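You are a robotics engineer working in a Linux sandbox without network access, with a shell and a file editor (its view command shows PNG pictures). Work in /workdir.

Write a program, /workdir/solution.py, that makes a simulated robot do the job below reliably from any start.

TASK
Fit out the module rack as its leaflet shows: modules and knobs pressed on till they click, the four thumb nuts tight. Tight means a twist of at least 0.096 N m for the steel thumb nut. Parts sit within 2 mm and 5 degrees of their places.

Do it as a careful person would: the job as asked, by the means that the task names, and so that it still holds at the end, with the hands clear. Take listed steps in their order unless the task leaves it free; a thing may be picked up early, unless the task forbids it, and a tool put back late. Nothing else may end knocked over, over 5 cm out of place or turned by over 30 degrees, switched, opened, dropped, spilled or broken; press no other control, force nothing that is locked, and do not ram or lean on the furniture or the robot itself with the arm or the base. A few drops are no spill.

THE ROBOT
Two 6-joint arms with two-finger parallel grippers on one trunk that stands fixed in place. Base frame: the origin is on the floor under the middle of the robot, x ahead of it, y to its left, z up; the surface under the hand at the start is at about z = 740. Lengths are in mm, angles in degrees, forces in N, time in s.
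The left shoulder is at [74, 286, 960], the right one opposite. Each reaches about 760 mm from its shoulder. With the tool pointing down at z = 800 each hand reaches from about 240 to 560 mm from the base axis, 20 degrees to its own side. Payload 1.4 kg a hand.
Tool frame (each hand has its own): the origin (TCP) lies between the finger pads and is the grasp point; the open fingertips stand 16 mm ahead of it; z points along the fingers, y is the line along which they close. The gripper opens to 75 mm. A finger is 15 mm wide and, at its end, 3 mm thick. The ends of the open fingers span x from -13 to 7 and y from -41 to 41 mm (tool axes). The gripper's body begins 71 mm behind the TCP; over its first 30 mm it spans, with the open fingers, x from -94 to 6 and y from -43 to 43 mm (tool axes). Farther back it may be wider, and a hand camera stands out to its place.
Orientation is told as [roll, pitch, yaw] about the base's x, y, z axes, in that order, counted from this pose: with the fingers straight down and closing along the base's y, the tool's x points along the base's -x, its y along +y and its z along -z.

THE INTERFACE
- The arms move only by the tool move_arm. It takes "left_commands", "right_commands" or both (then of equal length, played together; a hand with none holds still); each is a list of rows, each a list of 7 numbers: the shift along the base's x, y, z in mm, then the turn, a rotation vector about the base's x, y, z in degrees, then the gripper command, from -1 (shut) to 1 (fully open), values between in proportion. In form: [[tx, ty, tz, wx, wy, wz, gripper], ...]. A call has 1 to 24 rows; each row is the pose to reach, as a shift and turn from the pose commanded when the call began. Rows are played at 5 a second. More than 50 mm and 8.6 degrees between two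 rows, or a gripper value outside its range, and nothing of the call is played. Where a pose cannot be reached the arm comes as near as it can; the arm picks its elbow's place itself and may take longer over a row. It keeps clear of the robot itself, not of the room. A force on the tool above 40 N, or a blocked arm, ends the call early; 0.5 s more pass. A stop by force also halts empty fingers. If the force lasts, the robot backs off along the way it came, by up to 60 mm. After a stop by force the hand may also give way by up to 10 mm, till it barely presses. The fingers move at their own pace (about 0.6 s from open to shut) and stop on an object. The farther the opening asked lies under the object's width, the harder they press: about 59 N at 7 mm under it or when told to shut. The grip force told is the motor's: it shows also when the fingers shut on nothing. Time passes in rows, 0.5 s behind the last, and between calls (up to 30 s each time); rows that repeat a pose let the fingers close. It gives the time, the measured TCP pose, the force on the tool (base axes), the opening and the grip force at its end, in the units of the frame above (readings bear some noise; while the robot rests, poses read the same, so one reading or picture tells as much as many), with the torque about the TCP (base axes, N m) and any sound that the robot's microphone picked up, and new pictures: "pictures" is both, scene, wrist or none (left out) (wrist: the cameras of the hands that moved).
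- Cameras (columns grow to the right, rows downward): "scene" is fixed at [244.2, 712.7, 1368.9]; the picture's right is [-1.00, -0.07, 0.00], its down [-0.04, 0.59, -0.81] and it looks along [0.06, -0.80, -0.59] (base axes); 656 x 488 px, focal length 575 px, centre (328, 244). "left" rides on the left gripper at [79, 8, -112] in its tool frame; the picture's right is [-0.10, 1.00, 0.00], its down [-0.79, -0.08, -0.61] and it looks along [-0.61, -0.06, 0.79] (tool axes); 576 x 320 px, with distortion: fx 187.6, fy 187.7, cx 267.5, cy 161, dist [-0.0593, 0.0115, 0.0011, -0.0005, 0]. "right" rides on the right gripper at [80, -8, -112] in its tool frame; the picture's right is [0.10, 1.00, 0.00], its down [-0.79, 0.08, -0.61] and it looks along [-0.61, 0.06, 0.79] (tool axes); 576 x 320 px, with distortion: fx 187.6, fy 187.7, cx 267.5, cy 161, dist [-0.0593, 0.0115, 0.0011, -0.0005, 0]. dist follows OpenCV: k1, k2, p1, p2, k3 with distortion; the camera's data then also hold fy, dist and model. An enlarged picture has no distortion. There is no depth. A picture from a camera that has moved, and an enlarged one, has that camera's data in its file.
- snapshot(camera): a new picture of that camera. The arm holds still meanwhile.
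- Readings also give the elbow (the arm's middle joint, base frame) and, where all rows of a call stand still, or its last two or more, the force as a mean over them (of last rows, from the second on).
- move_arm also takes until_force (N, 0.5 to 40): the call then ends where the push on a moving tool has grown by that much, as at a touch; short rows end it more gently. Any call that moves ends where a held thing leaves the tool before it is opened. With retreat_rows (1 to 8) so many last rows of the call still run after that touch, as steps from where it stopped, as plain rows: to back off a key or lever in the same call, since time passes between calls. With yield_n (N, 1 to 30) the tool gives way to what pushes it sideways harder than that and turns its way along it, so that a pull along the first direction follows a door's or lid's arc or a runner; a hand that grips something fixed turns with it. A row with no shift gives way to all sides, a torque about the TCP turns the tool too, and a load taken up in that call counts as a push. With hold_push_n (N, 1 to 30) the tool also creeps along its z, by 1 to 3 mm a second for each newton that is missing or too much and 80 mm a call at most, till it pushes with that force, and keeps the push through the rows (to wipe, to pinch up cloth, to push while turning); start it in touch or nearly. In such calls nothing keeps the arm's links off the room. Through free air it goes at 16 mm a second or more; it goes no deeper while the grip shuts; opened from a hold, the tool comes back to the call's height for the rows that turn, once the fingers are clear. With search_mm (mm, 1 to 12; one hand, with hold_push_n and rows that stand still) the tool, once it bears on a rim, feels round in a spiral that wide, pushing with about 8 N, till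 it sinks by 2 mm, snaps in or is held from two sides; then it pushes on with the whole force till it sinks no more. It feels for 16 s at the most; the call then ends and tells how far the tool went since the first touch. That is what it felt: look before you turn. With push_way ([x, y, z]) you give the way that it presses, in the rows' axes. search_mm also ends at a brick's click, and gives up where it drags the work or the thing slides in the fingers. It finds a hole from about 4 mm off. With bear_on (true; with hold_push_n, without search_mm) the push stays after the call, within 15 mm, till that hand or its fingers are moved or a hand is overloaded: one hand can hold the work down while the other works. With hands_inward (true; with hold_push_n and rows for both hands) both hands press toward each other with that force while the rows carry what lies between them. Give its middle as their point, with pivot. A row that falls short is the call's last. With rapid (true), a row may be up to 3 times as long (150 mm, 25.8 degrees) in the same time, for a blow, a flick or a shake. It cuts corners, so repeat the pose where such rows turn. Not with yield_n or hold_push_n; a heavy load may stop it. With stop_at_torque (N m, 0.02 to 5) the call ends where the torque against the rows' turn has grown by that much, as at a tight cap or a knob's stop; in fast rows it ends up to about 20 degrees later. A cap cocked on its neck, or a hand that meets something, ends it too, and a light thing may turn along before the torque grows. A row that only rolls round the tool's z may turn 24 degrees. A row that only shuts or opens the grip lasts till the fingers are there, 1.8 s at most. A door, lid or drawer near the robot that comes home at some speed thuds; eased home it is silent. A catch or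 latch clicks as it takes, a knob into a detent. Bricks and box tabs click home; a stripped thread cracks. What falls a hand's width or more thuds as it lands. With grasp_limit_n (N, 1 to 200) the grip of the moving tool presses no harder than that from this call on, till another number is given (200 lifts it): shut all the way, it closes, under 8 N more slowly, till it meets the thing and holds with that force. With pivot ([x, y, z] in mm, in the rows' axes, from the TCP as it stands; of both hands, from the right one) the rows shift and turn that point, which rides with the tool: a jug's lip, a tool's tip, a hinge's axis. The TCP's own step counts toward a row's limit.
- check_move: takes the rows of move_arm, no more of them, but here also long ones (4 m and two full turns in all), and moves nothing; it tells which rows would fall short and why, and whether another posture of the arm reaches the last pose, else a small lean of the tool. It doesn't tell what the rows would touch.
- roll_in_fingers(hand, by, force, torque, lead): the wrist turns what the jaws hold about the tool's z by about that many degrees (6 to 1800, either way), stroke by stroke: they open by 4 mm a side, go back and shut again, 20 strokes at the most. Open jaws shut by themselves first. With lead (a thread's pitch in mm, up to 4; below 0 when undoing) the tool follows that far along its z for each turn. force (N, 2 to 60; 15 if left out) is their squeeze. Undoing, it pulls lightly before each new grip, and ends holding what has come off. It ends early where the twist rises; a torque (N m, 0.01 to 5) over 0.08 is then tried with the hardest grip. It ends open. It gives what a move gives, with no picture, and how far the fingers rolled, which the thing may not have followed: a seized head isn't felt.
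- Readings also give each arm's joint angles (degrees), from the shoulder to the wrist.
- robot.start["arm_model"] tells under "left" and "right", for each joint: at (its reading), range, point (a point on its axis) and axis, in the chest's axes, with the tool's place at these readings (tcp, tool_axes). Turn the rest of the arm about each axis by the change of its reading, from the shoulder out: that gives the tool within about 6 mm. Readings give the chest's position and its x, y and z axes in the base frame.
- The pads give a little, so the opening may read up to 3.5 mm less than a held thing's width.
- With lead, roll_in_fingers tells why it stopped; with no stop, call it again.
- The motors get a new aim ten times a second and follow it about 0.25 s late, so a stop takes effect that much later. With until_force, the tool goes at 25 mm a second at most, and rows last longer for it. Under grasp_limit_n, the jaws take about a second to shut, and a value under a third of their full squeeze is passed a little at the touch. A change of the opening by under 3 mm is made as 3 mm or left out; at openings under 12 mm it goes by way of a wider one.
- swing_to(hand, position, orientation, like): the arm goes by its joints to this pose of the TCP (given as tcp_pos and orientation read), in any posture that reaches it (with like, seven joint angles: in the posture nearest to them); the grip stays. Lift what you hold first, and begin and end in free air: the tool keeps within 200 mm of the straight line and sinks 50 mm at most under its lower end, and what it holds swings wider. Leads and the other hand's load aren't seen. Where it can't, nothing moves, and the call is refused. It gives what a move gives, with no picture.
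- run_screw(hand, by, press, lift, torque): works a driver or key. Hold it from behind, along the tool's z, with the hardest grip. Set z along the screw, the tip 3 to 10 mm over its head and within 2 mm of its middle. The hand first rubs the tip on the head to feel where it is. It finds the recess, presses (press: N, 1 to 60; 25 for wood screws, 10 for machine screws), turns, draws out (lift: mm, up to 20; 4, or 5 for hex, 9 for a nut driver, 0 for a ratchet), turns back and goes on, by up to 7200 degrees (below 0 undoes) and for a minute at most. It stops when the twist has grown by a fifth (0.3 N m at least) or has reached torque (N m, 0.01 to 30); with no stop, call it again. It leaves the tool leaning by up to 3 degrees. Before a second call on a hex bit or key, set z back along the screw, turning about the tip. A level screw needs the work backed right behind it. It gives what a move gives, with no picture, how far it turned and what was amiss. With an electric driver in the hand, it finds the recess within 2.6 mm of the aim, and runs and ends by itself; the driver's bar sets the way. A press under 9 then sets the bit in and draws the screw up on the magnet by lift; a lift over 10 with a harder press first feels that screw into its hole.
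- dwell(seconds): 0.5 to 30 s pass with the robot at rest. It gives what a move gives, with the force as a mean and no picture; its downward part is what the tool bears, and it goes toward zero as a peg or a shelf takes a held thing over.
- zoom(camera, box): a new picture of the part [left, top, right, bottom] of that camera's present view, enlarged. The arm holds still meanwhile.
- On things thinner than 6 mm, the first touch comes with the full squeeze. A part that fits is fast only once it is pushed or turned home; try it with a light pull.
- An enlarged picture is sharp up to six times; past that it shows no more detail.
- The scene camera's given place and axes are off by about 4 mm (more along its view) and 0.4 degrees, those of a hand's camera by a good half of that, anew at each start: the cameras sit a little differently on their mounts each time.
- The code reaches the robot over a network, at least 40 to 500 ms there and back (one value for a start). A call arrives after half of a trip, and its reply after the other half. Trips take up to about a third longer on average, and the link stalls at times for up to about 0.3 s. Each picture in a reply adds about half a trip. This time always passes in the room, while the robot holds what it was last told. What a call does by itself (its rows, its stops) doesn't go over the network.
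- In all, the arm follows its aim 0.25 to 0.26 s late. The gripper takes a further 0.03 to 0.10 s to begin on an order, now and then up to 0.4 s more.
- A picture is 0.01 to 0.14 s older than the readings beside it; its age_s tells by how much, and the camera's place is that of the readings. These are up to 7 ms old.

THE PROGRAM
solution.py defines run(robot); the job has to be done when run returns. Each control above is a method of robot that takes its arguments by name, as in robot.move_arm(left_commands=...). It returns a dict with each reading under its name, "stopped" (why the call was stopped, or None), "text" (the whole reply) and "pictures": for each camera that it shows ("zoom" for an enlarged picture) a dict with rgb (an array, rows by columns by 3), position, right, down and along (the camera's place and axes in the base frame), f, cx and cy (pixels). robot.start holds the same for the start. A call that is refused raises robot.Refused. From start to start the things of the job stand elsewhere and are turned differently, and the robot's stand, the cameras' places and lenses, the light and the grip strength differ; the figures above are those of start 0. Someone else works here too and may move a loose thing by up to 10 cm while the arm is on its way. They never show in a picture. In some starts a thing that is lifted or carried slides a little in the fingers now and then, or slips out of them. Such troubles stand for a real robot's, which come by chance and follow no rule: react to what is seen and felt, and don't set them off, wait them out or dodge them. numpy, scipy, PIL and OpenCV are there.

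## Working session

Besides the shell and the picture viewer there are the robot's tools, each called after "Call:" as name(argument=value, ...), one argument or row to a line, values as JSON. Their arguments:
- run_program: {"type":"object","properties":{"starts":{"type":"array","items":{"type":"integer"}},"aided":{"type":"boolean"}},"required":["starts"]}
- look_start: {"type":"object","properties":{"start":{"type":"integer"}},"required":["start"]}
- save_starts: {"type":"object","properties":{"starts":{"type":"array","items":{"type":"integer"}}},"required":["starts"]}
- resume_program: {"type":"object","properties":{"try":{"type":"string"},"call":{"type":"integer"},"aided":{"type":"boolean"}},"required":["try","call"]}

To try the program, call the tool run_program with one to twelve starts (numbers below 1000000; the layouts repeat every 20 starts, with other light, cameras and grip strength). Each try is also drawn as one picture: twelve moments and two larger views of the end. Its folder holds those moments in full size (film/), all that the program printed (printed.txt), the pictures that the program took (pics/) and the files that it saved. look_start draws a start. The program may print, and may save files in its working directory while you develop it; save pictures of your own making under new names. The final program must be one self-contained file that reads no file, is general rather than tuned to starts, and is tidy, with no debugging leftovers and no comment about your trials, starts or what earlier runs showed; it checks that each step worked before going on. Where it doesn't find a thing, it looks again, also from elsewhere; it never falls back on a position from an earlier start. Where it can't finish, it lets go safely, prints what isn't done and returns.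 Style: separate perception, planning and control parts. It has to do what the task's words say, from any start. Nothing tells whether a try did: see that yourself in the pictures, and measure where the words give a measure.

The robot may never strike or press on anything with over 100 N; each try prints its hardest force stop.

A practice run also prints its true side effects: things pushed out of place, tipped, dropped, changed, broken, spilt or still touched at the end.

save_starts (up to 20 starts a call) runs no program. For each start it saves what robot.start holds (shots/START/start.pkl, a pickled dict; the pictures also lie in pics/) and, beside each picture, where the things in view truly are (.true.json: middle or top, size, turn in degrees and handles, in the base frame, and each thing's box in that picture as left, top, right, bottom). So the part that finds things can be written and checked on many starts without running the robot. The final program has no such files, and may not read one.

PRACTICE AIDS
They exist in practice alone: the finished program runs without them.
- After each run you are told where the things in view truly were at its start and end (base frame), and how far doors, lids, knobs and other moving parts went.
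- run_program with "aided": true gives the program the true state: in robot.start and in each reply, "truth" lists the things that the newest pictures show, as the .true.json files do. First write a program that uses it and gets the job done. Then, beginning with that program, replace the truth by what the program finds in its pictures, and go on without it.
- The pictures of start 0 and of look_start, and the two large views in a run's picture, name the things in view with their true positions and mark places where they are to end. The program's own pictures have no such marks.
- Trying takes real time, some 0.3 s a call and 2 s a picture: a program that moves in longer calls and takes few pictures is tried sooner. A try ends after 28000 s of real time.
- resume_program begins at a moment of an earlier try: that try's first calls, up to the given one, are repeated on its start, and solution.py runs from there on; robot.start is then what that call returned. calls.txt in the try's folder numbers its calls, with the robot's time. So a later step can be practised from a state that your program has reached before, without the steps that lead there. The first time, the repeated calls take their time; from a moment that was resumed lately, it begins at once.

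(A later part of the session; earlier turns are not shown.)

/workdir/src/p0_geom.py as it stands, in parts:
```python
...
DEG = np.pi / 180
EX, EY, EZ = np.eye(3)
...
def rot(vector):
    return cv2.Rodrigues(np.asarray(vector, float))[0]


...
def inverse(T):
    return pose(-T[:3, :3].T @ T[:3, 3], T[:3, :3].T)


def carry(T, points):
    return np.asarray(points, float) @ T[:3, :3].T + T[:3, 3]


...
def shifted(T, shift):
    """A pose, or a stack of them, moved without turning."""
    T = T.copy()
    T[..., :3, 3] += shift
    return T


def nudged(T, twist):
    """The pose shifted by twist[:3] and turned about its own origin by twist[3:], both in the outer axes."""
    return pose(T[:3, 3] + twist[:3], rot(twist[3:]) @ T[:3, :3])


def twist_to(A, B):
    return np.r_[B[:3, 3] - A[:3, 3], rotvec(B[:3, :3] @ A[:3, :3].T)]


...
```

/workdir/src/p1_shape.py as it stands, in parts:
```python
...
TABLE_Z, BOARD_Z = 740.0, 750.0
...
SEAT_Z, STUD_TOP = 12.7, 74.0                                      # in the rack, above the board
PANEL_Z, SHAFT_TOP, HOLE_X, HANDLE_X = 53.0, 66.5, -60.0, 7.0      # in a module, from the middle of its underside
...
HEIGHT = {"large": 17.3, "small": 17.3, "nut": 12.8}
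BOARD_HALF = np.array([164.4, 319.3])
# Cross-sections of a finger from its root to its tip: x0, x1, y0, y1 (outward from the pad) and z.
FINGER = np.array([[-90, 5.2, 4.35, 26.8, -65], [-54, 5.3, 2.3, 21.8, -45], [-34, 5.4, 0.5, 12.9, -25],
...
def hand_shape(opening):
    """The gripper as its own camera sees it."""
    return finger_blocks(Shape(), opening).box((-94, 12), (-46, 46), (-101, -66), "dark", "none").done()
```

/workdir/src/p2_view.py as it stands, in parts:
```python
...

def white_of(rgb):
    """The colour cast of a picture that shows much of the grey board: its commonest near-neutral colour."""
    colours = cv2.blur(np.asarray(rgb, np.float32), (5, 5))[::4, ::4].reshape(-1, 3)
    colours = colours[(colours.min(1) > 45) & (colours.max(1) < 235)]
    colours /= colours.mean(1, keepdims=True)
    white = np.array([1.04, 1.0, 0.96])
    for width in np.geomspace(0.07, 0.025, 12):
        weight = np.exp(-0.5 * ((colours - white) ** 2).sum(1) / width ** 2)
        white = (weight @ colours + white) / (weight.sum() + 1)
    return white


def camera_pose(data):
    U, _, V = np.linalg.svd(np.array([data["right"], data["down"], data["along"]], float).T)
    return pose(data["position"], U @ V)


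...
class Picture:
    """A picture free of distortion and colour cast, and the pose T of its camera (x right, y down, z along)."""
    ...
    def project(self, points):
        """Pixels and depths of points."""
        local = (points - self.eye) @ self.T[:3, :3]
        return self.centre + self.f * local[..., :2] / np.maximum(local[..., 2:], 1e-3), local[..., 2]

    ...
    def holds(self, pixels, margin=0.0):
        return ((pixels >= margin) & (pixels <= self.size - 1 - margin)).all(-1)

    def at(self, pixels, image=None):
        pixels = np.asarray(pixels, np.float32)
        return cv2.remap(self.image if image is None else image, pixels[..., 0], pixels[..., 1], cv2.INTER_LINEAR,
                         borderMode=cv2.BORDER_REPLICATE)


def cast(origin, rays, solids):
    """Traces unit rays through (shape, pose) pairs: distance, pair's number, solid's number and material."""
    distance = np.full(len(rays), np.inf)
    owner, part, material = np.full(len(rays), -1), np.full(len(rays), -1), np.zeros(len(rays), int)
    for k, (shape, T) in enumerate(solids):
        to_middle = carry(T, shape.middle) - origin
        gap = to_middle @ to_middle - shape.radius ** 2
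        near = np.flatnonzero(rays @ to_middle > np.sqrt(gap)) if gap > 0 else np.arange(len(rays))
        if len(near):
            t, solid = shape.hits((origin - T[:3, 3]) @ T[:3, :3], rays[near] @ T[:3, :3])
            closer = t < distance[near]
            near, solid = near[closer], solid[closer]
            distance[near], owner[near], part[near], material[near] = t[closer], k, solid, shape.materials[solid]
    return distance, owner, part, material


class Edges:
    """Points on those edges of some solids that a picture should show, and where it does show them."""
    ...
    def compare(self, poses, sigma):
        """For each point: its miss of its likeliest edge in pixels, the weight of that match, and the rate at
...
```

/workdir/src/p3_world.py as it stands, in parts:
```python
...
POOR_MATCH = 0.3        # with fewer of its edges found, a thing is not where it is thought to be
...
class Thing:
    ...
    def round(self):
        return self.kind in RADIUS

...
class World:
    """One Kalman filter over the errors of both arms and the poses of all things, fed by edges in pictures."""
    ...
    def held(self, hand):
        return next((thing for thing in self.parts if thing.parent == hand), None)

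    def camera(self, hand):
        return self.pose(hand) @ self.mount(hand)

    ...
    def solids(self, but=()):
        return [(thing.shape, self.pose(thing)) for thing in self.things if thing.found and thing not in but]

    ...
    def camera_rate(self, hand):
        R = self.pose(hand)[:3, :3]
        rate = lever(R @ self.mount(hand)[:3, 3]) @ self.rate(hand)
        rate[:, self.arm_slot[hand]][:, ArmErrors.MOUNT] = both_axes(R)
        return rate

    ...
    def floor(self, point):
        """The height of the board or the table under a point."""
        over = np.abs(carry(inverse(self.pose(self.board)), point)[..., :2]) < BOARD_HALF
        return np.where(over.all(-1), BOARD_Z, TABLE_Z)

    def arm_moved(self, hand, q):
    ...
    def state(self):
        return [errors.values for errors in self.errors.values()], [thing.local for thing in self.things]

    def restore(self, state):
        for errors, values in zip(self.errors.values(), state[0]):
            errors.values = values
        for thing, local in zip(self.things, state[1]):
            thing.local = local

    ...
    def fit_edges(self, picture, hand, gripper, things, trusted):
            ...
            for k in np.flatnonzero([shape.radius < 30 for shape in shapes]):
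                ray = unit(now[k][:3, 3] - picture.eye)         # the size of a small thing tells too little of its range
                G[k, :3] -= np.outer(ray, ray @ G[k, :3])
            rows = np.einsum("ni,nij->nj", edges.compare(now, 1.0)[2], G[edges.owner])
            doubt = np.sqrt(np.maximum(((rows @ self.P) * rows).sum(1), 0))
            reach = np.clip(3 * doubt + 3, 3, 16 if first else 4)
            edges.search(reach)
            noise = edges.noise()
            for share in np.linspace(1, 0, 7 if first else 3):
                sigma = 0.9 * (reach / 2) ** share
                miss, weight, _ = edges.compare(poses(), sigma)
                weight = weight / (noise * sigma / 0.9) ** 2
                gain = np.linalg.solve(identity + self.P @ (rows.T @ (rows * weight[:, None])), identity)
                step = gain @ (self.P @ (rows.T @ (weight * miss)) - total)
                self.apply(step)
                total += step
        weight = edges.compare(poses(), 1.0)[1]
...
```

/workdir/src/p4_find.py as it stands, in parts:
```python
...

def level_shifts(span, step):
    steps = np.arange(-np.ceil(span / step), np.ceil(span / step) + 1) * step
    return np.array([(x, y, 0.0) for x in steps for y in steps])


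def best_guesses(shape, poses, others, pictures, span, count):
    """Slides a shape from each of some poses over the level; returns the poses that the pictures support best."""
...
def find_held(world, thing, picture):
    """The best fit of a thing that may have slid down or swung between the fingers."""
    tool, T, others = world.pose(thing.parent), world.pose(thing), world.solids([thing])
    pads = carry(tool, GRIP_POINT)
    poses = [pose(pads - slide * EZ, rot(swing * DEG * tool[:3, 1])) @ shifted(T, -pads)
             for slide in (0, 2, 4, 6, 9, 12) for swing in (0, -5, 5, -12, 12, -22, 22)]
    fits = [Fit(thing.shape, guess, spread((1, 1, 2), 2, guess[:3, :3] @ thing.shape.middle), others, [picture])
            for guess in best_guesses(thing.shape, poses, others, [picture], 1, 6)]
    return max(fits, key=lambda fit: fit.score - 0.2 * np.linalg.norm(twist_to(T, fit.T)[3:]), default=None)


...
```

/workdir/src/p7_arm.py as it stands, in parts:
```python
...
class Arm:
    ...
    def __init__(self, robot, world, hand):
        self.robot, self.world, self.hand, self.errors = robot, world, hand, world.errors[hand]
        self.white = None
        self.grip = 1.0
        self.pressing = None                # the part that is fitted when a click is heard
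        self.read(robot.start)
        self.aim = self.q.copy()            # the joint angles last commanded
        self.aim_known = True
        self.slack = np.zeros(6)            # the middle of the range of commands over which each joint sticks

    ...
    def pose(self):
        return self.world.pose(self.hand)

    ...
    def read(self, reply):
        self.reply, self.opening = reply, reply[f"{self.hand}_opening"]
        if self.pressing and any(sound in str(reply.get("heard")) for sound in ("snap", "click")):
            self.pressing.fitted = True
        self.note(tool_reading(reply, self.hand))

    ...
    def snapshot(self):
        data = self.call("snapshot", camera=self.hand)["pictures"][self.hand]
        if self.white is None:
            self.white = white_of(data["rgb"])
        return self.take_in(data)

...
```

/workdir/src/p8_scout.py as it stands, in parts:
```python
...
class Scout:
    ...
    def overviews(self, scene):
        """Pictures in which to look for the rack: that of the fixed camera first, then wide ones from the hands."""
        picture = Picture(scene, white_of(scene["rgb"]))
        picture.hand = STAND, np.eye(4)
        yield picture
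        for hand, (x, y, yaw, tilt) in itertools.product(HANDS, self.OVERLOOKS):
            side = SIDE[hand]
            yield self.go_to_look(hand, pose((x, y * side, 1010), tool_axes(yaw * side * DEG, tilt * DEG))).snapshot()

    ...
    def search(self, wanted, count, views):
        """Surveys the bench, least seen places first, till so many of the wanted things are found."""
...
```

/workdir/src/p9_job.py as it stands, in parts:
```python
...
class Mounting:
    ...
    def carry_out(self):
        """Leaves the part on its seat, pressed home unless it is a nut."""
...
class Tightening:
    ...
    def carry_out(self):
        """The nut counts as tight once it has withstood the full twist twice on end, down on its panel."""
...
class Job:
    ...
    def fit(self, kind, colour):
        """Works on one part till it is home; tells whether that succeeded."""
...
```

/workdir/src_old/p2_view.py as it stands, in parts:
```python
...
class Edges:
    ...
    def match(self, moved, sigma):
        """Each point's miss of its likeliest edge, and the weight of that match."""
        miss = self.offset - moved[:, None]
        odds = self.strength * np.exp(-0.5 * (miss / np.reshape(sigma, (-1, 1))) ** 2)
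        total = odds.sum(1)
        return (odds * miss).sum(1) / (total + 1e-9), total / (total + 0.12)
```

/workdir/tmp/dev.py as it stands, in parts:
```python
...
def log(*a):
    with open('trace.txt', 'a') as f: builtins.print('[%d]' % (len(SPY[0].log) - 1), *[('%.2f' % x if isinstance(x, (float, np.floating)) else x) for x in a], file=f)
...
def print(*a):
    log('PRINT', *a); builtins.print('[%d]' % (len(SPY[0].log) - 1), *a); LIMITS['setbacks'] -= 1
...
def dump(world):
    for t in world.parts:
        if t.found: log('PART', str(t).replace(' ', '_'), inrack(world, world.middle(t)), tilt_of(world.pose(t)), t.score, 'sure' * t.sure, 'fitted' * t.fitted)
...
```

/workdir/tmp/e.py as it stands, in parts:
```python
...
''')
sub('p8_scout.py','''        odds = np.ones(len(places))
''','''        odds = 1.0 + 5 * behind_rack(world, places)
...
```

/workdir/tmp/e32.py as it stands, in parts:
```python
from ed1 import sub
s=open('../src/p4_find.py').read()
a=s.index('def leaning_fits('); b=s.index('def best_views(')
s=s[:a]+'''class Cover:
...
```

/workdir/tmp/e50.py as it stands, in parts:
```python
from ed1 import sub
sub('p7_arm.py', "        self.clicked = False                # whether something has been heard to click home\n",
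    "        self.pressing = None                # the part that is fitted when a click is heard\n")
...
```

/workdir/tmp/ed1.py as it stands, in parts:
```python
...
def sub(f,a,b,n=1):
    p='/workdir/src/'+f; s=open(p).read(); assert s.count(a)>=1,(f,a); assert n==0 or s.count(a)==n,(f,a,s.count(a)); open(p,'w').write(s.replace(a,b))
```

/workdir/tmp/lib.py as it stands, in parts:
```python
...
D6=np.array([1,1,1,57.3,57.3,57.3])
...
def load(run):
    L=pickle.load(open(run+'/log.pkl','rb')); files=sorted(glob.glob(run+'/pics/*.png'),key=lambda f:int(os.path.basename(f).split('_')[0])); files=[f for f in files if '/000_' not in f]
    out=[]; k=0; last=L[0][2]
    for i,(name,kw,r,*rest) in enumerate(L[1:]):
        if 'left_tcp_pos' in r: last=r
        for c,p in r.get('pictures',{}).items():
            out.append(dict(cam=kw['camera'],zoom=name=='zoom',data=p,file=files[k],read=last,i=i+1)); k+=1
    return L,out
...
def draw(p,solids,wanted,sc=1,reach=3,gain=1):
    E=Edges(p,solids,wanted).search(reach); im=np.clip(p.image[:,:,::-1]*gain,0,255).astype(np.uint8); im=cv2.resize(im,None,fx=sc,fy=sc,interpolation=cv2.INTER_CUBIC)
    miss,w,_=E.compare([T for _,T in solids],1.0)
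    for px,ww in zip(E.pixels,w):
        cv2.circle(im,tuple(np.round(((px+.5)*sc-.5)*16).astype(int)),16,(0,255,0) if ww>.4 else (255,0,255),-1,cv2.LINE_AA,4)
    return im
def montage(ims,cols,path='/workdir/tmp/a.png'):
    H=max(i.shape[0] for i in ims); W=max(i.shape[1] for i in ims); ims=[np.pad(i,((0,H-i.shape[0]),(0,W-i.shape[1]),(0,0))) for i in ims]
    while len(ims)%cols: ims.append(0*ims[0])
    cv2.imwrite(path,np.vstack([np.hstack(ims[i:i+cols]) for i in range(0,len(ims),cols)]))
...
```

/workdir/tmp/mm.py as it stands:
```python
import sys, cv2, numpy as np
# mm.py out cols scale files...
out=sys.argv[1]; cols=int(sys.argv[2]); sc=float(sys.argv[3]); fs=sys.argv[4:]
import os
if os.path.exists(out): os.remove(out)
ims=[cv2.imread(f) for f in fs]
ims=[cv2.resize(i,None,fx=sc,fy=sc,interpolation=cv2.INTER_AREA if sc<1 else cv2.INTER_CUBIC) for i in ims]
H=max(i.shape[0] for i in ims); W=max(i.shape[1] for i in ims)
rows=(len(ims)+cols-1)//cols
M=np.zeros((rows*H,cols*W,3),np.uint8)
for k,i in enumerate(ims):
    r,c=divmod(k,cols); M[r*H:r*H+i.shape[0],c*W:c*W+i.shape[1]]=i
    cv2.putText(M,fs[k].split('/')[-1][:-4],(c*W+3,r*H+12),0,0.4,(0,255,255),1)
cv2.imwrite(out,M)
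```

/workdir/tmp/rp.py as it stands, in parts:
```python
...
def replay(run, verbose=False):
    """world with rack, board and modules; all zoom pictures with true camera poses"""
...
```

View /workdir/tmp/a.png

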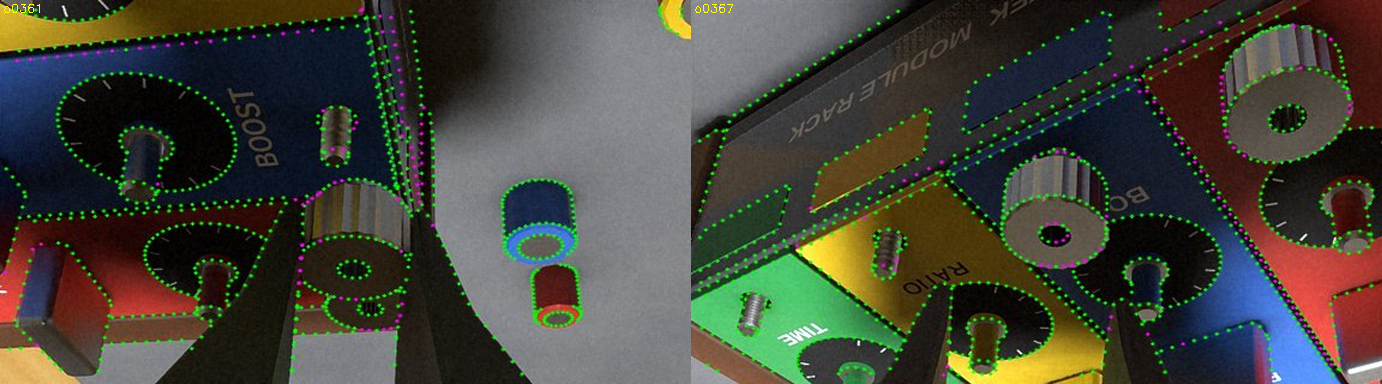

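```bash
cd /workdir && cp -r src src_043 && cp solution.py tmp/sol043.py && awk -F'[][]' '$2>=799 && $2<=816' runs/043_start371/trace.txt | grep -v "verdict\|NOPLAN" | cut -c1-175; R=runs/043_start371; python3 tmp/mm.py tmp/a.png 2 1.2 $(for i in 805 807 808 809 810 811 812 813; do [ -f $R/o0$i.jpg ] && echo $R/o0$i.jpg; done)
```

```text
[799]     see l f739 cam [ 0. -0.  0.  0.  0. -0.] rsk0.16 held [0. 0. 0. 0. 0. 0.]
[799]     find_held 0.22 [  5.   -2.6  -2.  -10.1 -18.1   5.2]
[799]  PICKED red small knob [ 2.3  0.  -2.7  0.   1.1  0. ] 1985.70
[801]     see l f356 cam [ 0.6  0.8 -0.6 -0.   0.  -0.1] R0.83 rm0.72 bm0.81 ym0.72 gm0.72 rlk0.73 blk0.74 ylk0.73 glk0.79 rsk0.29 held [0. 0. 0. 0. 0. 0.]
[801]     find_held 0.21 [ 1.6 -1.4 -9.9 -0.7 -0.1 -0. ]
[802]    go [-0.7  0.1 -1.9  0.4 -0.1  0.1]
[803]     see l f737 cam [-0.2 -0.1  0.  -0.  -0.   0. ] R0.79 rm0.75 bm0.80 ym0.77 gm0.76 rsk0.11 held [0. 0. 0. 0. 0. 0.]
[803]     find_held 0.14 [-0.1  1.3 -9.1  0.5 -0.1  0. ]
[804]    go [-1.6 -1.6  4.2 -0.3  0.  -0.3]
[805]     see l f737 cam [ 0.1 -0.3  0.9  0.  -0.1  0. ] R0.78 rm0.75 bm0.80 ym0.77 gm0.77 rsk0.10 held [0. 0. 0. 0. 0. 0.]
[805]     find_held 0.16 [ 1.7 -1.2 -8.7 -0.6  0.5 -0. ]
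[806]    dip [ 0.6 -0.3 -5.1 -0.2 -0.2  0.1] gap [3.2 2.1 6.6] F[ 2.4 -2.4  1.7] Mz 0.01 op 15.0
[807]    press (3.0,) [ 2.1  2.8  1.3 -0.1  0.1  0.1] gap [2.1 2.8 4.3] F[ 1.2 -0.2  3.8] Mz -0.01 op 15.0
[808]    press (14, 0.0) [ 2.6  2.6  4.8 -0.5 -0.4  0.3] gap [2.8 2.5 4.9] F[0.  1.  0.5] Mz -0.06 op 15.0
[809]    press (20, 0.0) [ 2.8  1.7  5.1 -0.5 -0.7  0.4] gap [3.1 1.6 5.2] F[ 4.1 -1.5  1.9] Mz 0.01 op 15.0
[810]    press (26, 0.0) [ 2.7  1.1  5.8 -0.2 -0.5  0.4] gap [2.9 1.1 5.8] F[-6.1  3.8  0.1] Mz 0.06 op 15.0
[811]    fingers F[-0.5 -1.2 -0.6] Mz 0.0 op 24.0 moved [0.2 0.3 0.1]
[811]  MOUNTED red small knob False 2014.20
[812]    go [ 0.1 -1.   0.6 -0.1  0.2 -0.1]
[813]     see l f729 cam [ 0.   0.1 -0.7  0.1  0.   0. ] R0.79 rm0.70 bm0.80 ym0.77 gm0.78 rsk0.12
[813]    height 5.82
[815]     see l f350 cam [-0.1  0.   0.2 -0.  -0.   0.1] R0.72 B0.85 rm0.72 bm0.71 ym0.81 tn0.80 tn0.78 rlk0.72 blk0.55
```

View /workdir/tmp/a.png

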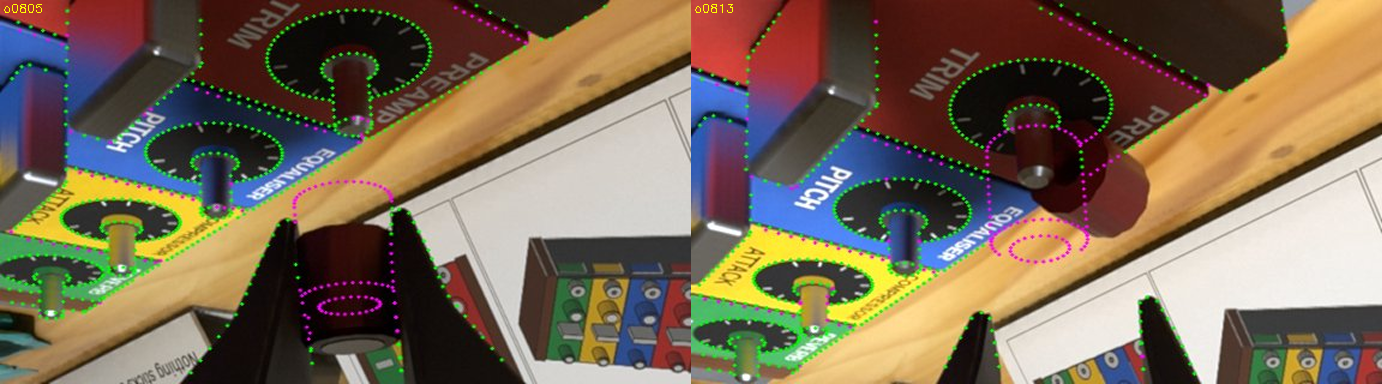

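```bash
cd /workdir && awk -F'[][]' '$2>=786 && $2<=799' runs/043_start371/trace.txt | grep -v "verdict\|NOPLAN" | cut -c1-175; R=runs/043_start371; python3 tmp/mm.py tmp/a.png 2 1.2 $(for i in 789 790 791 792 793 794 795 796 797 798 799; do [ -f $R/o0$i.jpg ] && echo $R/o0$i.jpg; done)
```

```text
[786]     see r f737 cam [ 0.2 -0.3  0.7  0.1  0.  -0. ] R0.65 bm0.74 ym0.75 gm0.76 tn0.69 tn0.67 ylk0.70 glk0.71
[786]    height 0.03
[786] FIT large green True 1950.90 cpu 2.36
[786]  PLAN red small knob final cost 11.4/6.8 left w16/32 yaw-23 tilt36 roll-15 -> [46. 63. 67.] a0 yaw-45 tilt37 roll0 cpu 0
[786]  SNATCH red small knob 6.79 None
[790]     see l f519 cam [-0.1  0.8  0.5 -0.   0.  -0. ] R0.72 B0.84 rm0.82 rsk0.79
[791]    go [ 0.4 -0.8  3.2 -0.3 -0.3 -0.1]
[792]     see l f728 cam [ 0.5 -0.   0.4 -0.  -0.   0. ] R0.58 rsk0.72
[793]    go [-1.8 -0.3 -2.3  0.3  0.6 -0.1]
[794]    dip [ 1.2 -1.6  2.9 -0.2 -0.5 -0.1] F[-3.6  1.7  1.1] Mz 0.02 op 31.7
[795]    dip [ 3.3 -1.2  0.8 -0.3 -0.7  0. ] F[ 2.  -1.8  1.4] Mz 0.04 op 31.7
[796]    fingers F[-1.9  0.8  2.2] Mz 0.06 op 15.0 moved [ 1.5  1.  -0.3]
[797]     see l f739 cam [ 0.2  0.3 -0.1 -0.  -0.  -0. ] R0.64 rsk0.13 held [0. 0. 0. 0. 0. 0.]
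[799]     see l f739 cam [ 0. -0.  0.  0.  0. -0.] rsk0.16 held [0. 0. 0. 0. 0. 0.]
[799]     find_held 0.22 [  5.   -2.6  -2.  -10.1 -18.1   5.2]
[799]  PICKED red small knob [ 2.3  0.  -2.7  0.   1.1  0. ] 1985.70
```

View /workdir/tmp/a.png

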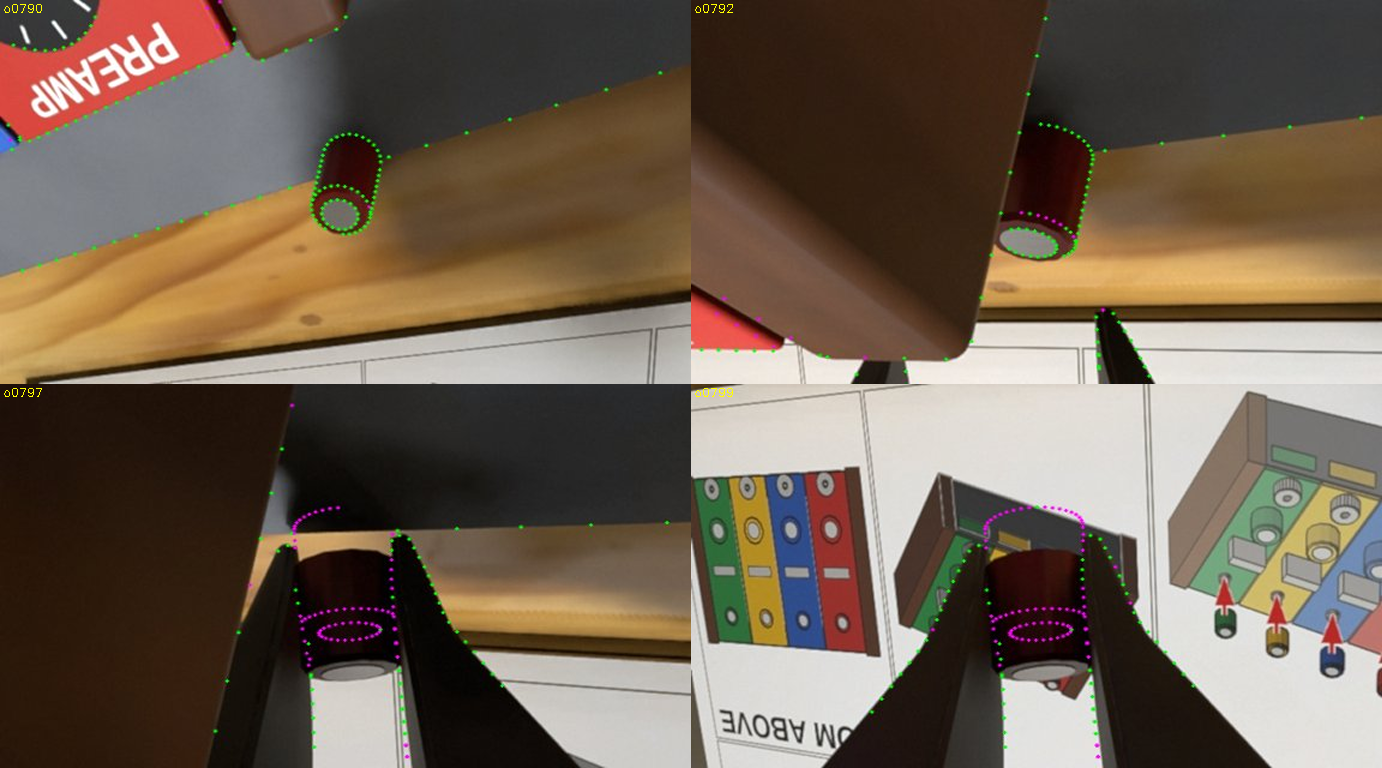

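```bash
cd /workdir && export OPENBLAS_NUM_THREADS=1 && cat > tmp/replay.py <<'EOF'
"""replay.py srcdir run call out : runs the program of srcdir on the logged replies till that call, and pickles the job"""
import sys,glob,pickle,os
for f in sorted(glob.glob(sys.argv[1]+'/p[0-9]*.py')): exec(compile(open(f).read(),f,'exec'))
run_dir,stops=sys.argv[2],[int(v) for v in sys.argv[3].split(',')]
L=pickle.load(open(run_dir+'/log.pkl','rb'))
files=[f for f in sorted(glob.glob(run_dir+'/pics/*.png'),key=lambda f:int(os.path.basename(f).split('_')[0])) if '/000_' not in f]
rgb=lambda f: cv2.imread(f)[:,:,::-1].copy()
class Stop(BaseException): pass
class Fake:
    class Refused(Exception): pass
    def __init__(s):
        s.start=dict(L[0][2]); s.start['pictures']={c:dict(p,rgb=rgb(f'{run_dir}/pics/000_{c}.png')) for c,p in s.start['pictures'].items()}; s.i=0; s.k=0
    def __getattr__(s,name):
        def call(**kw):
            s.i+=1; n,k,r,_=L[s.i]
            if n!=name: print('diverged at',s.i,n,name); raise Stop
            r=dict(r); pics={}
            for c,p in r.get('pictures',{}).items(): pics[c]=dict(p,rgb=rgb(files[s.k])); s.k+=1
            r['pictures']=pics
            return r
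        return call
robot=Fake(); job=Job(robot)
_obs=World.observe
def observe(w,picture,hand,opening):
    if robot.i in stops:
        pickle.dump((w,picture,hand,opening),open(f'/workdir/tmp/st_{os.path.basename(run_dir)}_{robot.i}.pkl','wb')); stops.remove(robot.i); print('saved',robot.i)
        if not stops: raise Stop
    return _obs(w,picture,hand,opening)
World.observe=observe
try: job.carry_out()
except Stop: pass
EOF
(time python3 tmp/replay.py src_043 runs/043_start370 367) 2>&1 | tail -5 & (time python3 tmp/replay.py src_043 runs/043_start371 797,799,805,813) 2>&1 | tail -8; wait
```

```text
saved 367

real	0m59.929s
user	0m58.778s
sys	0m0.447s
saved 797
saved 799
saved 805
saved 813

real	1m49.636s
user	1m48.366s
sys	0m0.730s
```

```bash
cd /workdir && export OPENBLAS_NUM_THREADS=1 && cat > tmp/t370.py <<'EOF'
exec(open('/workdir/tmp/lib.py').read())
w,p,hand,op=pickle.load(open('/workdir/tmp/st_043_start370_367.pkl','rb'))
things=[t for t in w.things if t.found]; g=hand_shape(op); before=w.state(); cam0=w.camera(hand)
G=w.camera_rate(hand); print('cam sd',np.sqrt(np.diag(G@w.P@G.T))*D6)
def score():
    p.T=w.camera(hand); items=things+[hand]; sol=list(zip([t.shape for t in things]+[g],[w.pose(i) for i in items]))
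    E=Edges(p,sol,range(len(sol))).search(3); wt=E.compare([T for _,T in sol],1.0)[1]
    m,d=(np.bincount(E.owner,x,len(items)) for x in (wt*E.trust,E.trust)); return {str(t):round(m[k]/d[k],2) for k,t in enumerate(items) if d[k]>=8}
print('before',score())
P,sc=w.fit_edges(p,hand,g,things,things); print({str(k):round(v,2) for k,v in sc.items()},twist_to(cam0,w.camera(hand))*D6); print('rescored',score())
im1=draw(p,w.solids()+[(g,w.pose(hand))],range(len(things)+1),1.2,gain=1.3)
sound=[t for t in things if sc.get(t,1)>POOR_MATCH]; w.restore(before)
P,sc=w.fit_edges(p,hand,g,things,sound); print({str(k):round(v,2) for k,v in sc.items()},twist_to(cam0,w.camera(hand))*D6); print('rescored',score())
im2=draw(p,w.solids()+[(g,w.pose(hand))],range(len(things)+1),1.2,gain=1.3)
w.restore(before); p.T=w.camera(hand); im0=draw(p,w.solids()+[(g,w.pose(hand))],range(len(things)+1),1.2,gain=1.3)
montage([im0,im1],2)
EOF
python3 tmp/t370.py
```

```text
cam sd [0.71 0.71 0.71 0.16 0.16 0.15]
before {'rack': np.float64(0.17), 'red module': np.float64(0.27), 'blue module': np.float64(0.25), 'yellow module': np.float64(0.22), 'green module': np.float64(0.16), 'thumb nut': np.float64(0.26), 'right': np.float64(0.58)}
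{'rack': np.float64(0.63), 'red module': np.float64(0.4), 'blue module': np.float64(0.47), 'yellow module': np.float64(0.65), 'green module': np.float64(0.78), 'thumb nut': np.float64(0.28)} [-1.37  0.11  0.97 -0.13  0.38 -0.21]
rescored {'rack': np.float64(0.68), 'red module': np.float64(0.42), 'blue module': np.float64(0.48), 'yellow module': np.float64(0.66), 'green module': np.float64(0.78), 'thumb nut': np.float64(0.27), 'right': np.float64(0.63)}
{'rack': np.float64(0.73), 'red module': np.float64(0.76), 'blue module': np.float64(0.64), 'yellow module': np.float64(0.79), 'green module': np.float64(0.82), 'thumb nut': np.float64(0.61)} [-0.94 -0.71  0.12 -0.12  0.42 -0.2 ]
rescored {'rack': np.float64(0.75), 'red module': np.float64(0.8), 'blue module': np.float64(0.66), 'yellow module': np.float64(0.79), 'green module': np.float64(0.83), 'thumb nut': np.float64(0.59), 'right': np.float64(0.64)}
```

View /workdir/tmp/a.png

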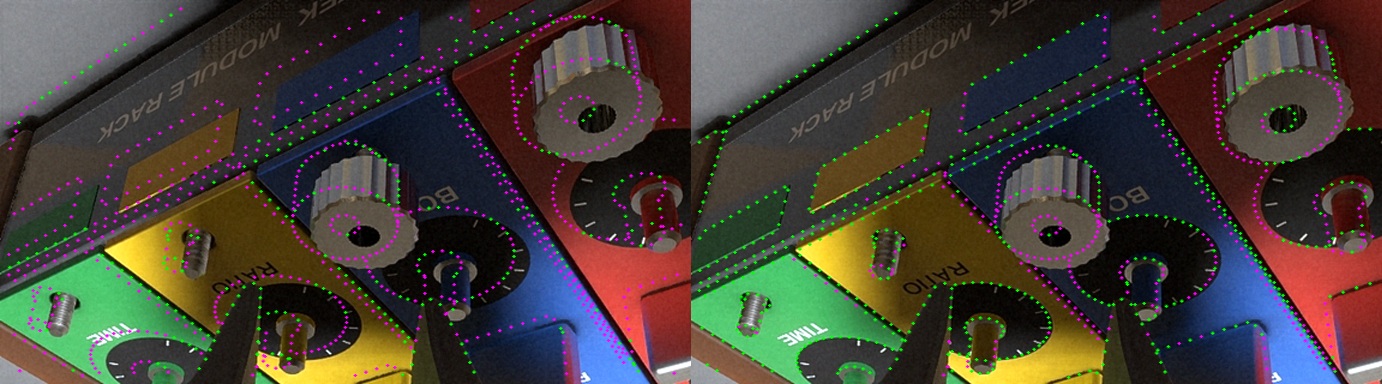

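```bash
cd /workdir && export OPENBLAS_NUM_THREADS=1 && python3 - <<'EOF'
s=open('tmp/replay.py').read()
i=s.index('_obs=World.observe')
open('tmp/replay_base.py','w').write(s[:i])
open('tmp/shadow.py','w').write("exec(open('/workdir/tmp/replay_base.py').read())\n"+'''
import inspect,textwrap
src=open(sys.argv[1]+'/p3_world.py').read(); src=textwrap.dedent(src[src.index('    def fit_edges'):])
def variant(rounds):
    s=src.replace('for first in (True, False):','for widest, steps in %r:'%(rounds,)).replace('16 if first else 4','widest').replace('7 if first else 3','steps')
    d={}; exec(s,globals(),d); return d['fit_edges']
V=[variant(r) for r in (((16,7),(4,3)),((16,7),(8,5),(4,3)),((16,12),(4,3)))]
_obs=World.observe; OUT=[]
def observe(w,picture,hand,opening):
    things=[t for t in w.things if t.found]; before=w.state(); g=hand_shape(opening); row=[]
    for f in V:
        sc=f(w,picture,hand,g,things,things)[1]; w.restore(before); row.append(sc)
    keys=[t for t in row[0] if all(t in r for r in row)]
    if keys:
        M=np.array([[r[t] for t in keys] for r in row]); OUT.append(M.mean(1))
        if np.abs(M-M[0]).max()>0.2: k=np.abs(M-M[0]).max(0).argmax(); print(robot.i,M.mean(1).round(2),keys[k],M[:,k].round(2),flush=True)
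    if robot.i>=stops[0]: raise Stop
    return _obs(w,picture,hand,opening)
World.observe=observe
try: job.carry_out()
except Stop: pass
print(len(OUT),np.mean(OUT,0))
''')
EOF
(python3 tmp/shadow.py src_043 runs/043_start370 400 > tmp/sh1.txt 2>&1; python3 tmp/shadow.py src_043 runs/043_start360 900 > tmp/sh3.txt 2>&1) & python3 tmp/shadow.py src_043 runs/043_start373 1100 > tmp/sh2.txt 2>&1; wait; tail -n 20 tmp/sh1.txt tmp/sh2.txt tmp/sh3.txt
```

```text
==> tmp/sh1.txt <==
367 [0.51 0.75 0.76] thumb nut [0.28 0.69 0.73]
138 [0.74313808 0.74504162 0.74499528]

==> tmp/sh2.txt <==
Setback: the green large knob is not as it was last seen.
1079 [0.23 0.46 0.48] green small knob [0.23 0.46 0.48]
Setback: the green small knob has shifted in the fingers.
341 [0.73297499 0.73372757 0.73382673]

==> tmp/sh3.txt <==
289 [0.75002671 0.75001598 0.75006217]
```

```bash
cd /workdir && python3 - <<'EOF'
import glob,re,numpy as np,collections
allv=collections.defaultdict(list); low=[]
for f in sorted(glob.glob('runs/03[3-7]_start*/trace.txt')+glob.glob('runs/04[1-3]_start*/trace.txt')):
    name=None; seq=collections.OrderedDict()
    for l in open(f):
        m=re.match(r'\[(\d+)\]\s+(PLAN|SNATCH) (.*?)( final| via| \d|$)',l)
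        if m and m.group(2)=='PLAN': name=''.join(w[0] for w in m.group(3).split())
        if ' see ' in l and ' held ' in l and name:
            c=int(l[1:l.index(']')]); v=[float(x) for x in re.findall(r' %s(\d\.\d\d)'%name,l)]
            seq[c]=(name,min(v) if v else -1)
    items=list(seq.items())
    for k,(c,(n,v)) in enumerate(items):
        allv[n[-2:] if n!='tn' and len(n)==3 else n[-1] if n!='tn' else n].append(v)
        if v<0.33: low.append((f[5:-10],c,n,v))
for k,v in allv.items(): print(k,len(v),np.percentile(v,[0,0.5,2,10,50]).round(2))
cur=None
for r,c,n,v in low:
    if r!=cur: print(); print(r,end=': '); cur=r
    print(c,n,v,end=' | ')
EOF
```

```text
m 1942 [-1.    0.35  0.61  0.7   0.78]
tn 1921 [-1.   -0.39  0.41  0.57  0.71]
lk 1497 [-1.   -1.    0.48  0.56  0.65]
sk 1492 [-1.   -1.    0.34  0.53  0.65]

033_start242: 786 rsk -1 | 
033_start243: 856 ylk -1 | 
033_start247: 748 rlk -1 | 750 rlk -1 | 
033_start252: 401 tn -1 | 
033_start253: 447 tn -1 | 
033_start255: 224 gm 0.08 | 748 rlk 0.31 | 
033_start256: 358 tn -1 | 
033_start258: 579 tn -1 | 584 tn 0.19 | 
033_start259: 573 tn -1 | 575 tn 0.25 | 
034_start272: 890 ylk -1 | 
034_start274: 204 gm 0.1 | 465 tn -1 | 
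035_start276: 447 tn -1 | 
035_start294: 237 gm 0.11 | 640 tn -1 | 642 tn -1 | 
036_start300: 917 ysk -1 | 1104 gsk 0.0 | 
036_start302: 780 rsk -1 | 
036_start304: 242 tn 0.02 | 911 bsk 0.32 | 
036_start307: 819 rlk -1 | 821 rlk -1 | 
036_start310: 855 glk 0.32 | 940 bsk 0.19 | 977 bsk 0.28 | 993 bsk 0.27 | 1009 bsk 0.28 | 1014 bsk 0.16 | 1016 bsk 0.15 | 
036_start311: 785 rsk -1 | 
036_start314: 283 gm 0.09 | 
036_start315: 270 bm -1 | 344 gm 0.12 | 
036_start317: 1041 bsk -1 | 1043 bsk -1 | 
036_start318: 303 gm 0.26 | 
037_start320: 901 gsk 0.0 | 
037_start323: 763 ylk -1 | 
037_start324: 849 bsk 0.31 | 
037_start326: 498 tn 0.32 | 895 gsk 0.26 | 
037_start330: 792 glk 0.26 | 
037_start334: 279 gm 0.08 | 
037_start336: 1039 ysk -1 | 
037_start339: 78 rsk -1 | 
042_start340: 1137 gsk 0.12 | 
043_start360: 914 gsk 0.02 | 
043_start362: 836 rsk -1 | 
043_start367: 131 tn 0.2 | 516 tn -1 | 
043_start370: 473 tn 0.07 | 506 tn 0.28 | 841 tn 0.26 | 1054 tn 0.26 | 1057 tn 0.12 | 1059 tn 0.26 | 1167 tn 0.14 | 1284 tn 0.09 | 1405 tn 0.25 | 
043_start371: 797 rsk 0.13 | 799 rsk 0.16 | 801 rsk 0.29 | 803 rsk 0.11 | 805 rsk 0.1 | 
043_start372: 847 ylk -1 | 
043_start374: 281 gm 0.12 | 
043_start375: 302 gm 0.1 | 352 tn 0.3 | 870 ylk -1 | 
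043_start377: 978 ysk 0.27 | 
```

```bash
cd /workdir && cat tmp/mk_test.py | cut -c1-220; cat src/p5_terrain.py | sed -n 1,140p
```

```text
import pickle,sys
L=pickle.load(open('runs/037_start320/log.pkl','rb'))
calls={i:(L[i][0],L[i][1]) for i in range(950,974)}
open('solution.py','w').write('CALLS='+repr(calls)+'\n'+open(sys.argv[1]).read())


# ======================================================================================================
# Planning: free room, ways and viewpoints
# ======================================================================================================

STAND_FRONT, STAND_TOP = 160.0, 858.0


def stand_shape():
    """The robot's platform and the feet of its arms, in the base frame."""
    shape = Shape().box((0, STAND_FRONT), (-436, 436), (TABLE_Z, STAND_TOP), "dark")
    for hand in HANDS:
        shape.cylinder(*arm_base(hand)[:2], 62, (TABLE_Z, 1020), "dark")
    return shape.done()


def bench_shape():
    """Room left to the other things on the bench, in the frame of the site: leaflets, shirts, walls and boxes."""
    shape = Shape().block((150, 450, -700, 300, -10), (310, 450, -700, 300, 270), "any")
    shape.box((-245, 160), (-700, -355), (-10, 32), "any").box((-240, -100), (357, 700), (-10, 42), "any")
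    shape.box((-600, 450), (-850, -650), (-10, 900), "any").box((350, 600), (-700, 800), (-10, 900), "any")
    return shape.box((-100, 70), (372, 700), (-10, 57), "any").box((70, 450), (355, 700), (-10, 68), "any").done(200)


STAND, BENCH = stand_shape(), bench_shape()
FINGER_POINTS = np.vstack([finger_blocks(Shape(), 0, [1], slice(3, 6)).done().surface(4.0),
                           finger_blocks(Shape(), 0, [1], slice(0, 4)).done().surface(7.0)])
BODY_POINTS = np.vstack([Shape().box((-98, 10), (-47, 47), (-95, -67), "dark").done().surface(12.0),
                         Shape().cylinder(-44, 0, 34, (-200, -100), "dark").done().surface(25.0),
                         Shape().box((-10, 70), (-10, 14), (-130, -112), "dark").done().surface(12.0)])
CAMERA_POINTS = Shape().box((-14, 14), (-14, 14), (-25, 3), "dark").done().surface(9.0)


def raised(T, height):
    """A tool's pose so much higher. Near the stand, of which the robot keeps its hands clear, the way up slants off it."""
    return shifted(T, height * (EZ + np.clip((STAND_FRONT + 40 - T[0, 3]) / 40, 0, 0.7) * EX))


def hand_points(mount, opening):
    """Points on the outside of a hand, in its tool frame; the body and the camera are given some reserve."""
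    finger = FINGER_POINTS + opening / 2 * EY
    return np.vstack([finger, finger * [1, -1, 1], BODY_POINTS, carry(mount, CAMERA_POINTS)])


class Terrain:
    """A map of heights. What lies above it can be reached from straight overhead."""

    CELL, CORNER, CELLS = 2.0, np.array([0.0, -700.0]), np.array([500, 700])
    MARGINS = (1.0, 2.5, 4.5, 7.0, 10.0)
    reliefs = {}            # for each shape: the pose at which it was last mapped, the cells, and its heights there

    def __init__(self, solids, unknown_base=BOARD_Z):
        self.unknown_base = unknown_base        # up to this height the ground may bear something unknown
        self.height = np.full(self.CELLS, TABLE_Z, np.float32)
        for shape, T in solids:
            cells, heights = self.relief(shape, T)
            self.height[cells] = np.maximum(self.height[cells], heights)
        self.grown = []
        for margin in self.MARGINS:
            offsets = np.arange(-5, 6) * self.CELL
            disc = np.hypot(offsets, offsets[:, None]) <= margin + self.CELL / 2
            self.grown.append(cv2.dilate(self.height, disc.astype(np.uint8)))

    def relief(self, shape, T):
        outline, known = carry(T, shape.skin), self.reliefs.get(shape)
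        if known is None or np.abs(carry(known[0], shape.skin) - outline).max() > 0.2 + shape.radius / 250:
            low, high = self.cells(outline.min(0) - self.CELL), self.cells(outline.max(0) + self.CELL)
            cells, sky = np.s_[low[0]:high[0] + 1, low[1]:high[1] + 1], carry(T, shape.middle) + 1e6 * EZ
            ground = self.CORNER + (np.mgrid[cells].reshape(2, -1).T + 0.5) * self.CELL
            rays = unit(np.c_[ground, np.full(len(ground), BOARD_Z)] - sky)
            heights = [sky[2] + some[:, 2] * shape.hits(carry(inverse(T), sky), some @ T[:3, :3])[0]
                       for some in np.array_split(rays, 1 + len(rays) // 5000)]
            known = self.reliefs[shape] = T, cells, np.concatenate(heights).reshape(self.height[cells].shape)
        return known[1:]

    def cells(self, points):
        index = np.clip(((points[..., :2] - self.CORNER) / self.CELL).astype(int), 0, self.CELLS - 1)
        return index[..., 0], index[..., 1]

    def at(self, points):
        return self.height[self.cells(points)]

    def room(self, poses, points):
        """For each pose of a body given by points: the widest margin that it keeps sideways, 0 if it collides."""
        room = np.zeros(len(poses))
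        for first in range(0, len(poses), 400):
            placed = carry_all(poses[first:first + 400], points)
            (i, j), z = self.cells(placed), placed[..., 2]
            body, point = np.nonzero(self.grown[-1][i, j] >= z)
            i, j, z, kept = i[body, point], j[body, point], z[body, point], room[first:first + 400]
            kept[:] = self.MARGINS[-1]
            for narrower, grown in reversed(list(zip((0, *self.MARGINS), self.grown))):
                kept[body[grown[i, j] >= z]] = narrower
        return room

    def overlap(self, poses, points):
        """A cost for each pose of a body that grows with how much of it comes near anything, or runs into it."""
        placed = carry_all(poses, points)
        cells, z = self.cells(placed), placed[..., 2]
        return sum(weight * np.sqrt((grown[cells] >= z).mean(1)) for weight, grown in zip((100, 20, 8, 3), self.grown))

    def lift_needed(self, poses, points):
        """How far each pose lies too low for travel, which passes over any loose thing, known or not."""
        placed = carry_all(poses, points)
        ground = self.grown[-1][self.cells(placed)]
        return (np.maximum(ground, np.clip(ground, BOARD_Z, self.unknown_base) + 70) + 15 - placed[..., 2]).max(1)

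    def hides(self, eyes, targets, partly=False):
        """Whether something stands between each eye and its target, or so near the line that it hides a part of it."""
        rays, height = eyes - targets, self.grown[3] if partly else self.height
        ways = [targets + np.minimum(rise / np.maximum(rays[:, 2:], 1.0), 1) * rays for rise in (14, 24, 36, 48, 58, 68, 85, 97)]
        return np.any([height[self.cells(points)] >= points[:, 2] for points in ways], axis=0)

    def sight(self, eyes, targets):
        """How well each target is seen from its eye, from 0 to 1: near, steep and unhidden is best."""
        rays = eyes - targets
        range_, slant = np.linalg.norm(rays, axis=1), rays[:, 0] / np.maximum(rays[:, 2], 1.0)
        clear = (targets[:, 0] + (STAND_TOP - targets[:, 2]) * slant > STAND_FRONT + 20) & ~self.hides(eyes, targets)
        clear = clear * np.where(self.hides(eyes, targets, partly=True), 0.25, 1.0)
        return clear * np.clip(rays[:, 2] / range_ / 0.6, 0, 1) ** 2 / (1 + (range_ / 330) ** 4)

    def shown(self, picture, targets):
        """How well a picture shows each target."""
        pixels, depth = picture.project(targets)
        beside_hand = cast(picture.eye, unit(targets - picture.eye), [picture.hand])[1] < 0
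        return self.sight(picture.eye, targets) * (picture.holds(pixels, 10) & (depth > 0) & beside_hand)


def terrain_of(world, but=(), extra=()):
    held = [thing for thing in world.things if thing.parent in HANDS]
    solids = [(STAND, np.eye(4)), *world.solids([*but, *held]), *extra]
    astray = any(module.fallen and not module.sure for module in world.modules.values())
    return Terrain(solids + ([(BENCH, world.site)] if world.rack.found else []), BOARD_Z + 65 * astray)


HIGH_POSTURE = np.array([0, 0, 76]) * DEG
PARKED = np.array([42, -25, 15, 84, 0, 0]) * DEG
```

```bash
cd /workdir/tmp && cat > e51.py <<'EOF'
from ed1 import sub
import re
# level_shifts moves to the geometry
sub('p4_find.py', '''def level_shifts(span, step):
    steps = np.arange(-np.ceil(span / step), np.ceil(span / step) + 1) * step
    return np.array([(x, y, 0.0) for x in steps for y in steps])


''', '')
sub('p0_geom.py', '''def nudged(T, twist):''', '''def level_shifts(span, step):
    steps = np.arange(-np.ceil(span / step), np.ceil(span / step) + 1) * step
    return np.array([(x, y, 0.0) for x in steps for y in steps])


def nudged(T, twist):''')
s=open('/workdir/src/p2_view.py').read()
a,b=s.index('def white_of'),s.index('def camera_pose')
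s=s[:a]+s[b:]
s=s.replace('''def cast(origin, rays, solids):''','''def white_of(views):
    """A camera's colour cast: the commonest pale colour in which its wide views show the bench where the grey board lies."""
    colours = [np.full((1, 3), 100.0)]
    for picture in (Picture(data, 1.0) for data in views):
        pixels, depth = picture.project(BENCH_MIDDLE + level_shifts(190, 10) * [0.75, 1, 1])
        colours.append(picture.at(pixels[None], cv2.blur(picture.image, (5, 5)))[0][picture.holds(pixels, 3) & (depth > 0)])
    colours = np.vstack(colours)
    colours = colours[(colours.min(1) > 20) & (colours.max(1) < 245)]
    colours /= colours.mean(1, keepdims=True)
    some = colours[::1 + len(colours) // 300]
    likeness = np.exp(-0.5 * ((some[:, None] - colours) ** 2).sum(2) / 0.025 ** 2)
    weights = likeness[(likeness.sum(1) * np.exp(-0.5 * ((some - 1) ** 2).sum(1) / 0.3 ** 2)).argmax()]
    return weights @ colours / weights.sum()


def cast(origin, rays, solids):''')
open('/workdir/src/p2_view.py','w').write(s)
sub('p1_shape.py', '''BOARD_HALF = np.array([164.4, 319.3])
''', '''BOARD_HALF, RACK_HALF = np.array([164.4, 319.3]), np.array([70.9, 98.0])
BENCH_MIDDLE = np.array([440.0, 20.0, BOARD_Z])                    # of the part of the bench that the hands work on
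''')
sub('p7_arm.py', "        self.white = None\n", "        self.white, self.wide_views = np.ones(3), []\n")
sub('p7_arm.py', '''        if self.white is None:
            self.white = white_of(data["rgb"])
''', '''        self.wide_views = [*self.wide_views[-5:], data]
        self.white = white_of(self.wide_views)
''')
sub('p8_scout.py', 'white_of(scene["rgb"])', 'white_of([scene])')
sub('p3_world.py', 'np.linspace(1, 0, 7 if first else 3)', 'np.linspace(1, 0, 12 if first else 3)')
sub('p3_world.py', '''        """The height of the board or the table under a point."""
        over = np.abs(carry(inverse(self.pose(self.board)), point)[..., :2]) < BOARD_HALF
        return np.where(over.all(-1), BOARD_Z, TABLE_Z)
''', '''        """The height of the table, the board or the seated modules' panels under a point."""
        on_board, on_rack = (carry(inverse(self.pose(base)), point) for base in (self.board, self.rack))
        over_board = (np.abs(on_board[..., :2]) < BOARD_HALF).all(-1)
        over_rack = (np.abs(on_rack[..., :2]) < RACK_HALF).all(-1) & (on_rack[..., 2] > SEAT_Z + PANEL_Z)
        return np.select([over_rack, over_board], [BOARD_Z + SEAT_Z + PANEL_Z, BOARD_Z], TABLE_Z)
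''')
sub('p4_find.py', '''    """The best fit of a thing that may have slid down or swung between the fingers."""''', '''    """The best fit of a thing that may have slid, hopped or swung between the fingers."""''')
sub('p4_find.py', '''    poses = [pose(pads - slide * EZ, rot(swing * DEG * tool[:3, 1])) @ shifted(T, -pads)
             for slide in (0, 2, 4, 6, 9, 12) for swing in (0, -5, 5, -12, 12, -22, 22)]
''', '''    slides = [*np.outer((0, 2, 4, 6, 9, 12), -EZ), *(tool[:3, :3] @ (x, 0, z) for x in (-4, 0, 4) for z in (0, -3, -6, -9))]
    poses = [pose(pads + slide, rot(swing * DEG * tool[:3, 1])) @ shifted(T, -pads)
             for slide in slides for swing in (0, -5, 5, -12, 12, -22, 22)]
''')
EOF
python3 e51.py && cd .. && export OPENBLAS_NUM_THREADS=1 && cat > tmp/t371.py <<'EOF'
exec(open('/workdir/tmp/lib.py').read())
ims=[]
for c in (797,799,805):
    w,p,hand,op=pickle.load(open(f'/workdir/tmp/st_043_start371_{c}.pkl','rb'))
    t=w.held(hand); sc=w.observe(p,hand,op); t0=time.time(); fit=find_held(w,t,p)
    tool=w.pose(hand); print(c,sc[t],fit.score,twist_to(inverse(tool)@w.pose(t),inverse(tool)@fit.T)*D6,time.time()-t0)
    ims.append(draw(p,[(t.shape,fit.T),p.hand],[0],1.0,gain=2))
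montage(ims,3)
EOF
python3 tmp/t371.py
```

```text
797 0.15685039674651052 0.5262781158161097 [-4.18 -1.01 -1.52  0.39 14.72 -0.35] 0.3451991081237793
799 0.16958846766743974 0.5163970940454953 [-4.38 -0.27 -1.43  0.36 10.91 -0.34] 0.2557098865509033
805 0.18107253325739803 0.552812621235398 [-5.81 -0.26  0.03 -0.06  6.64  0.05] 0.45322179794311523
```

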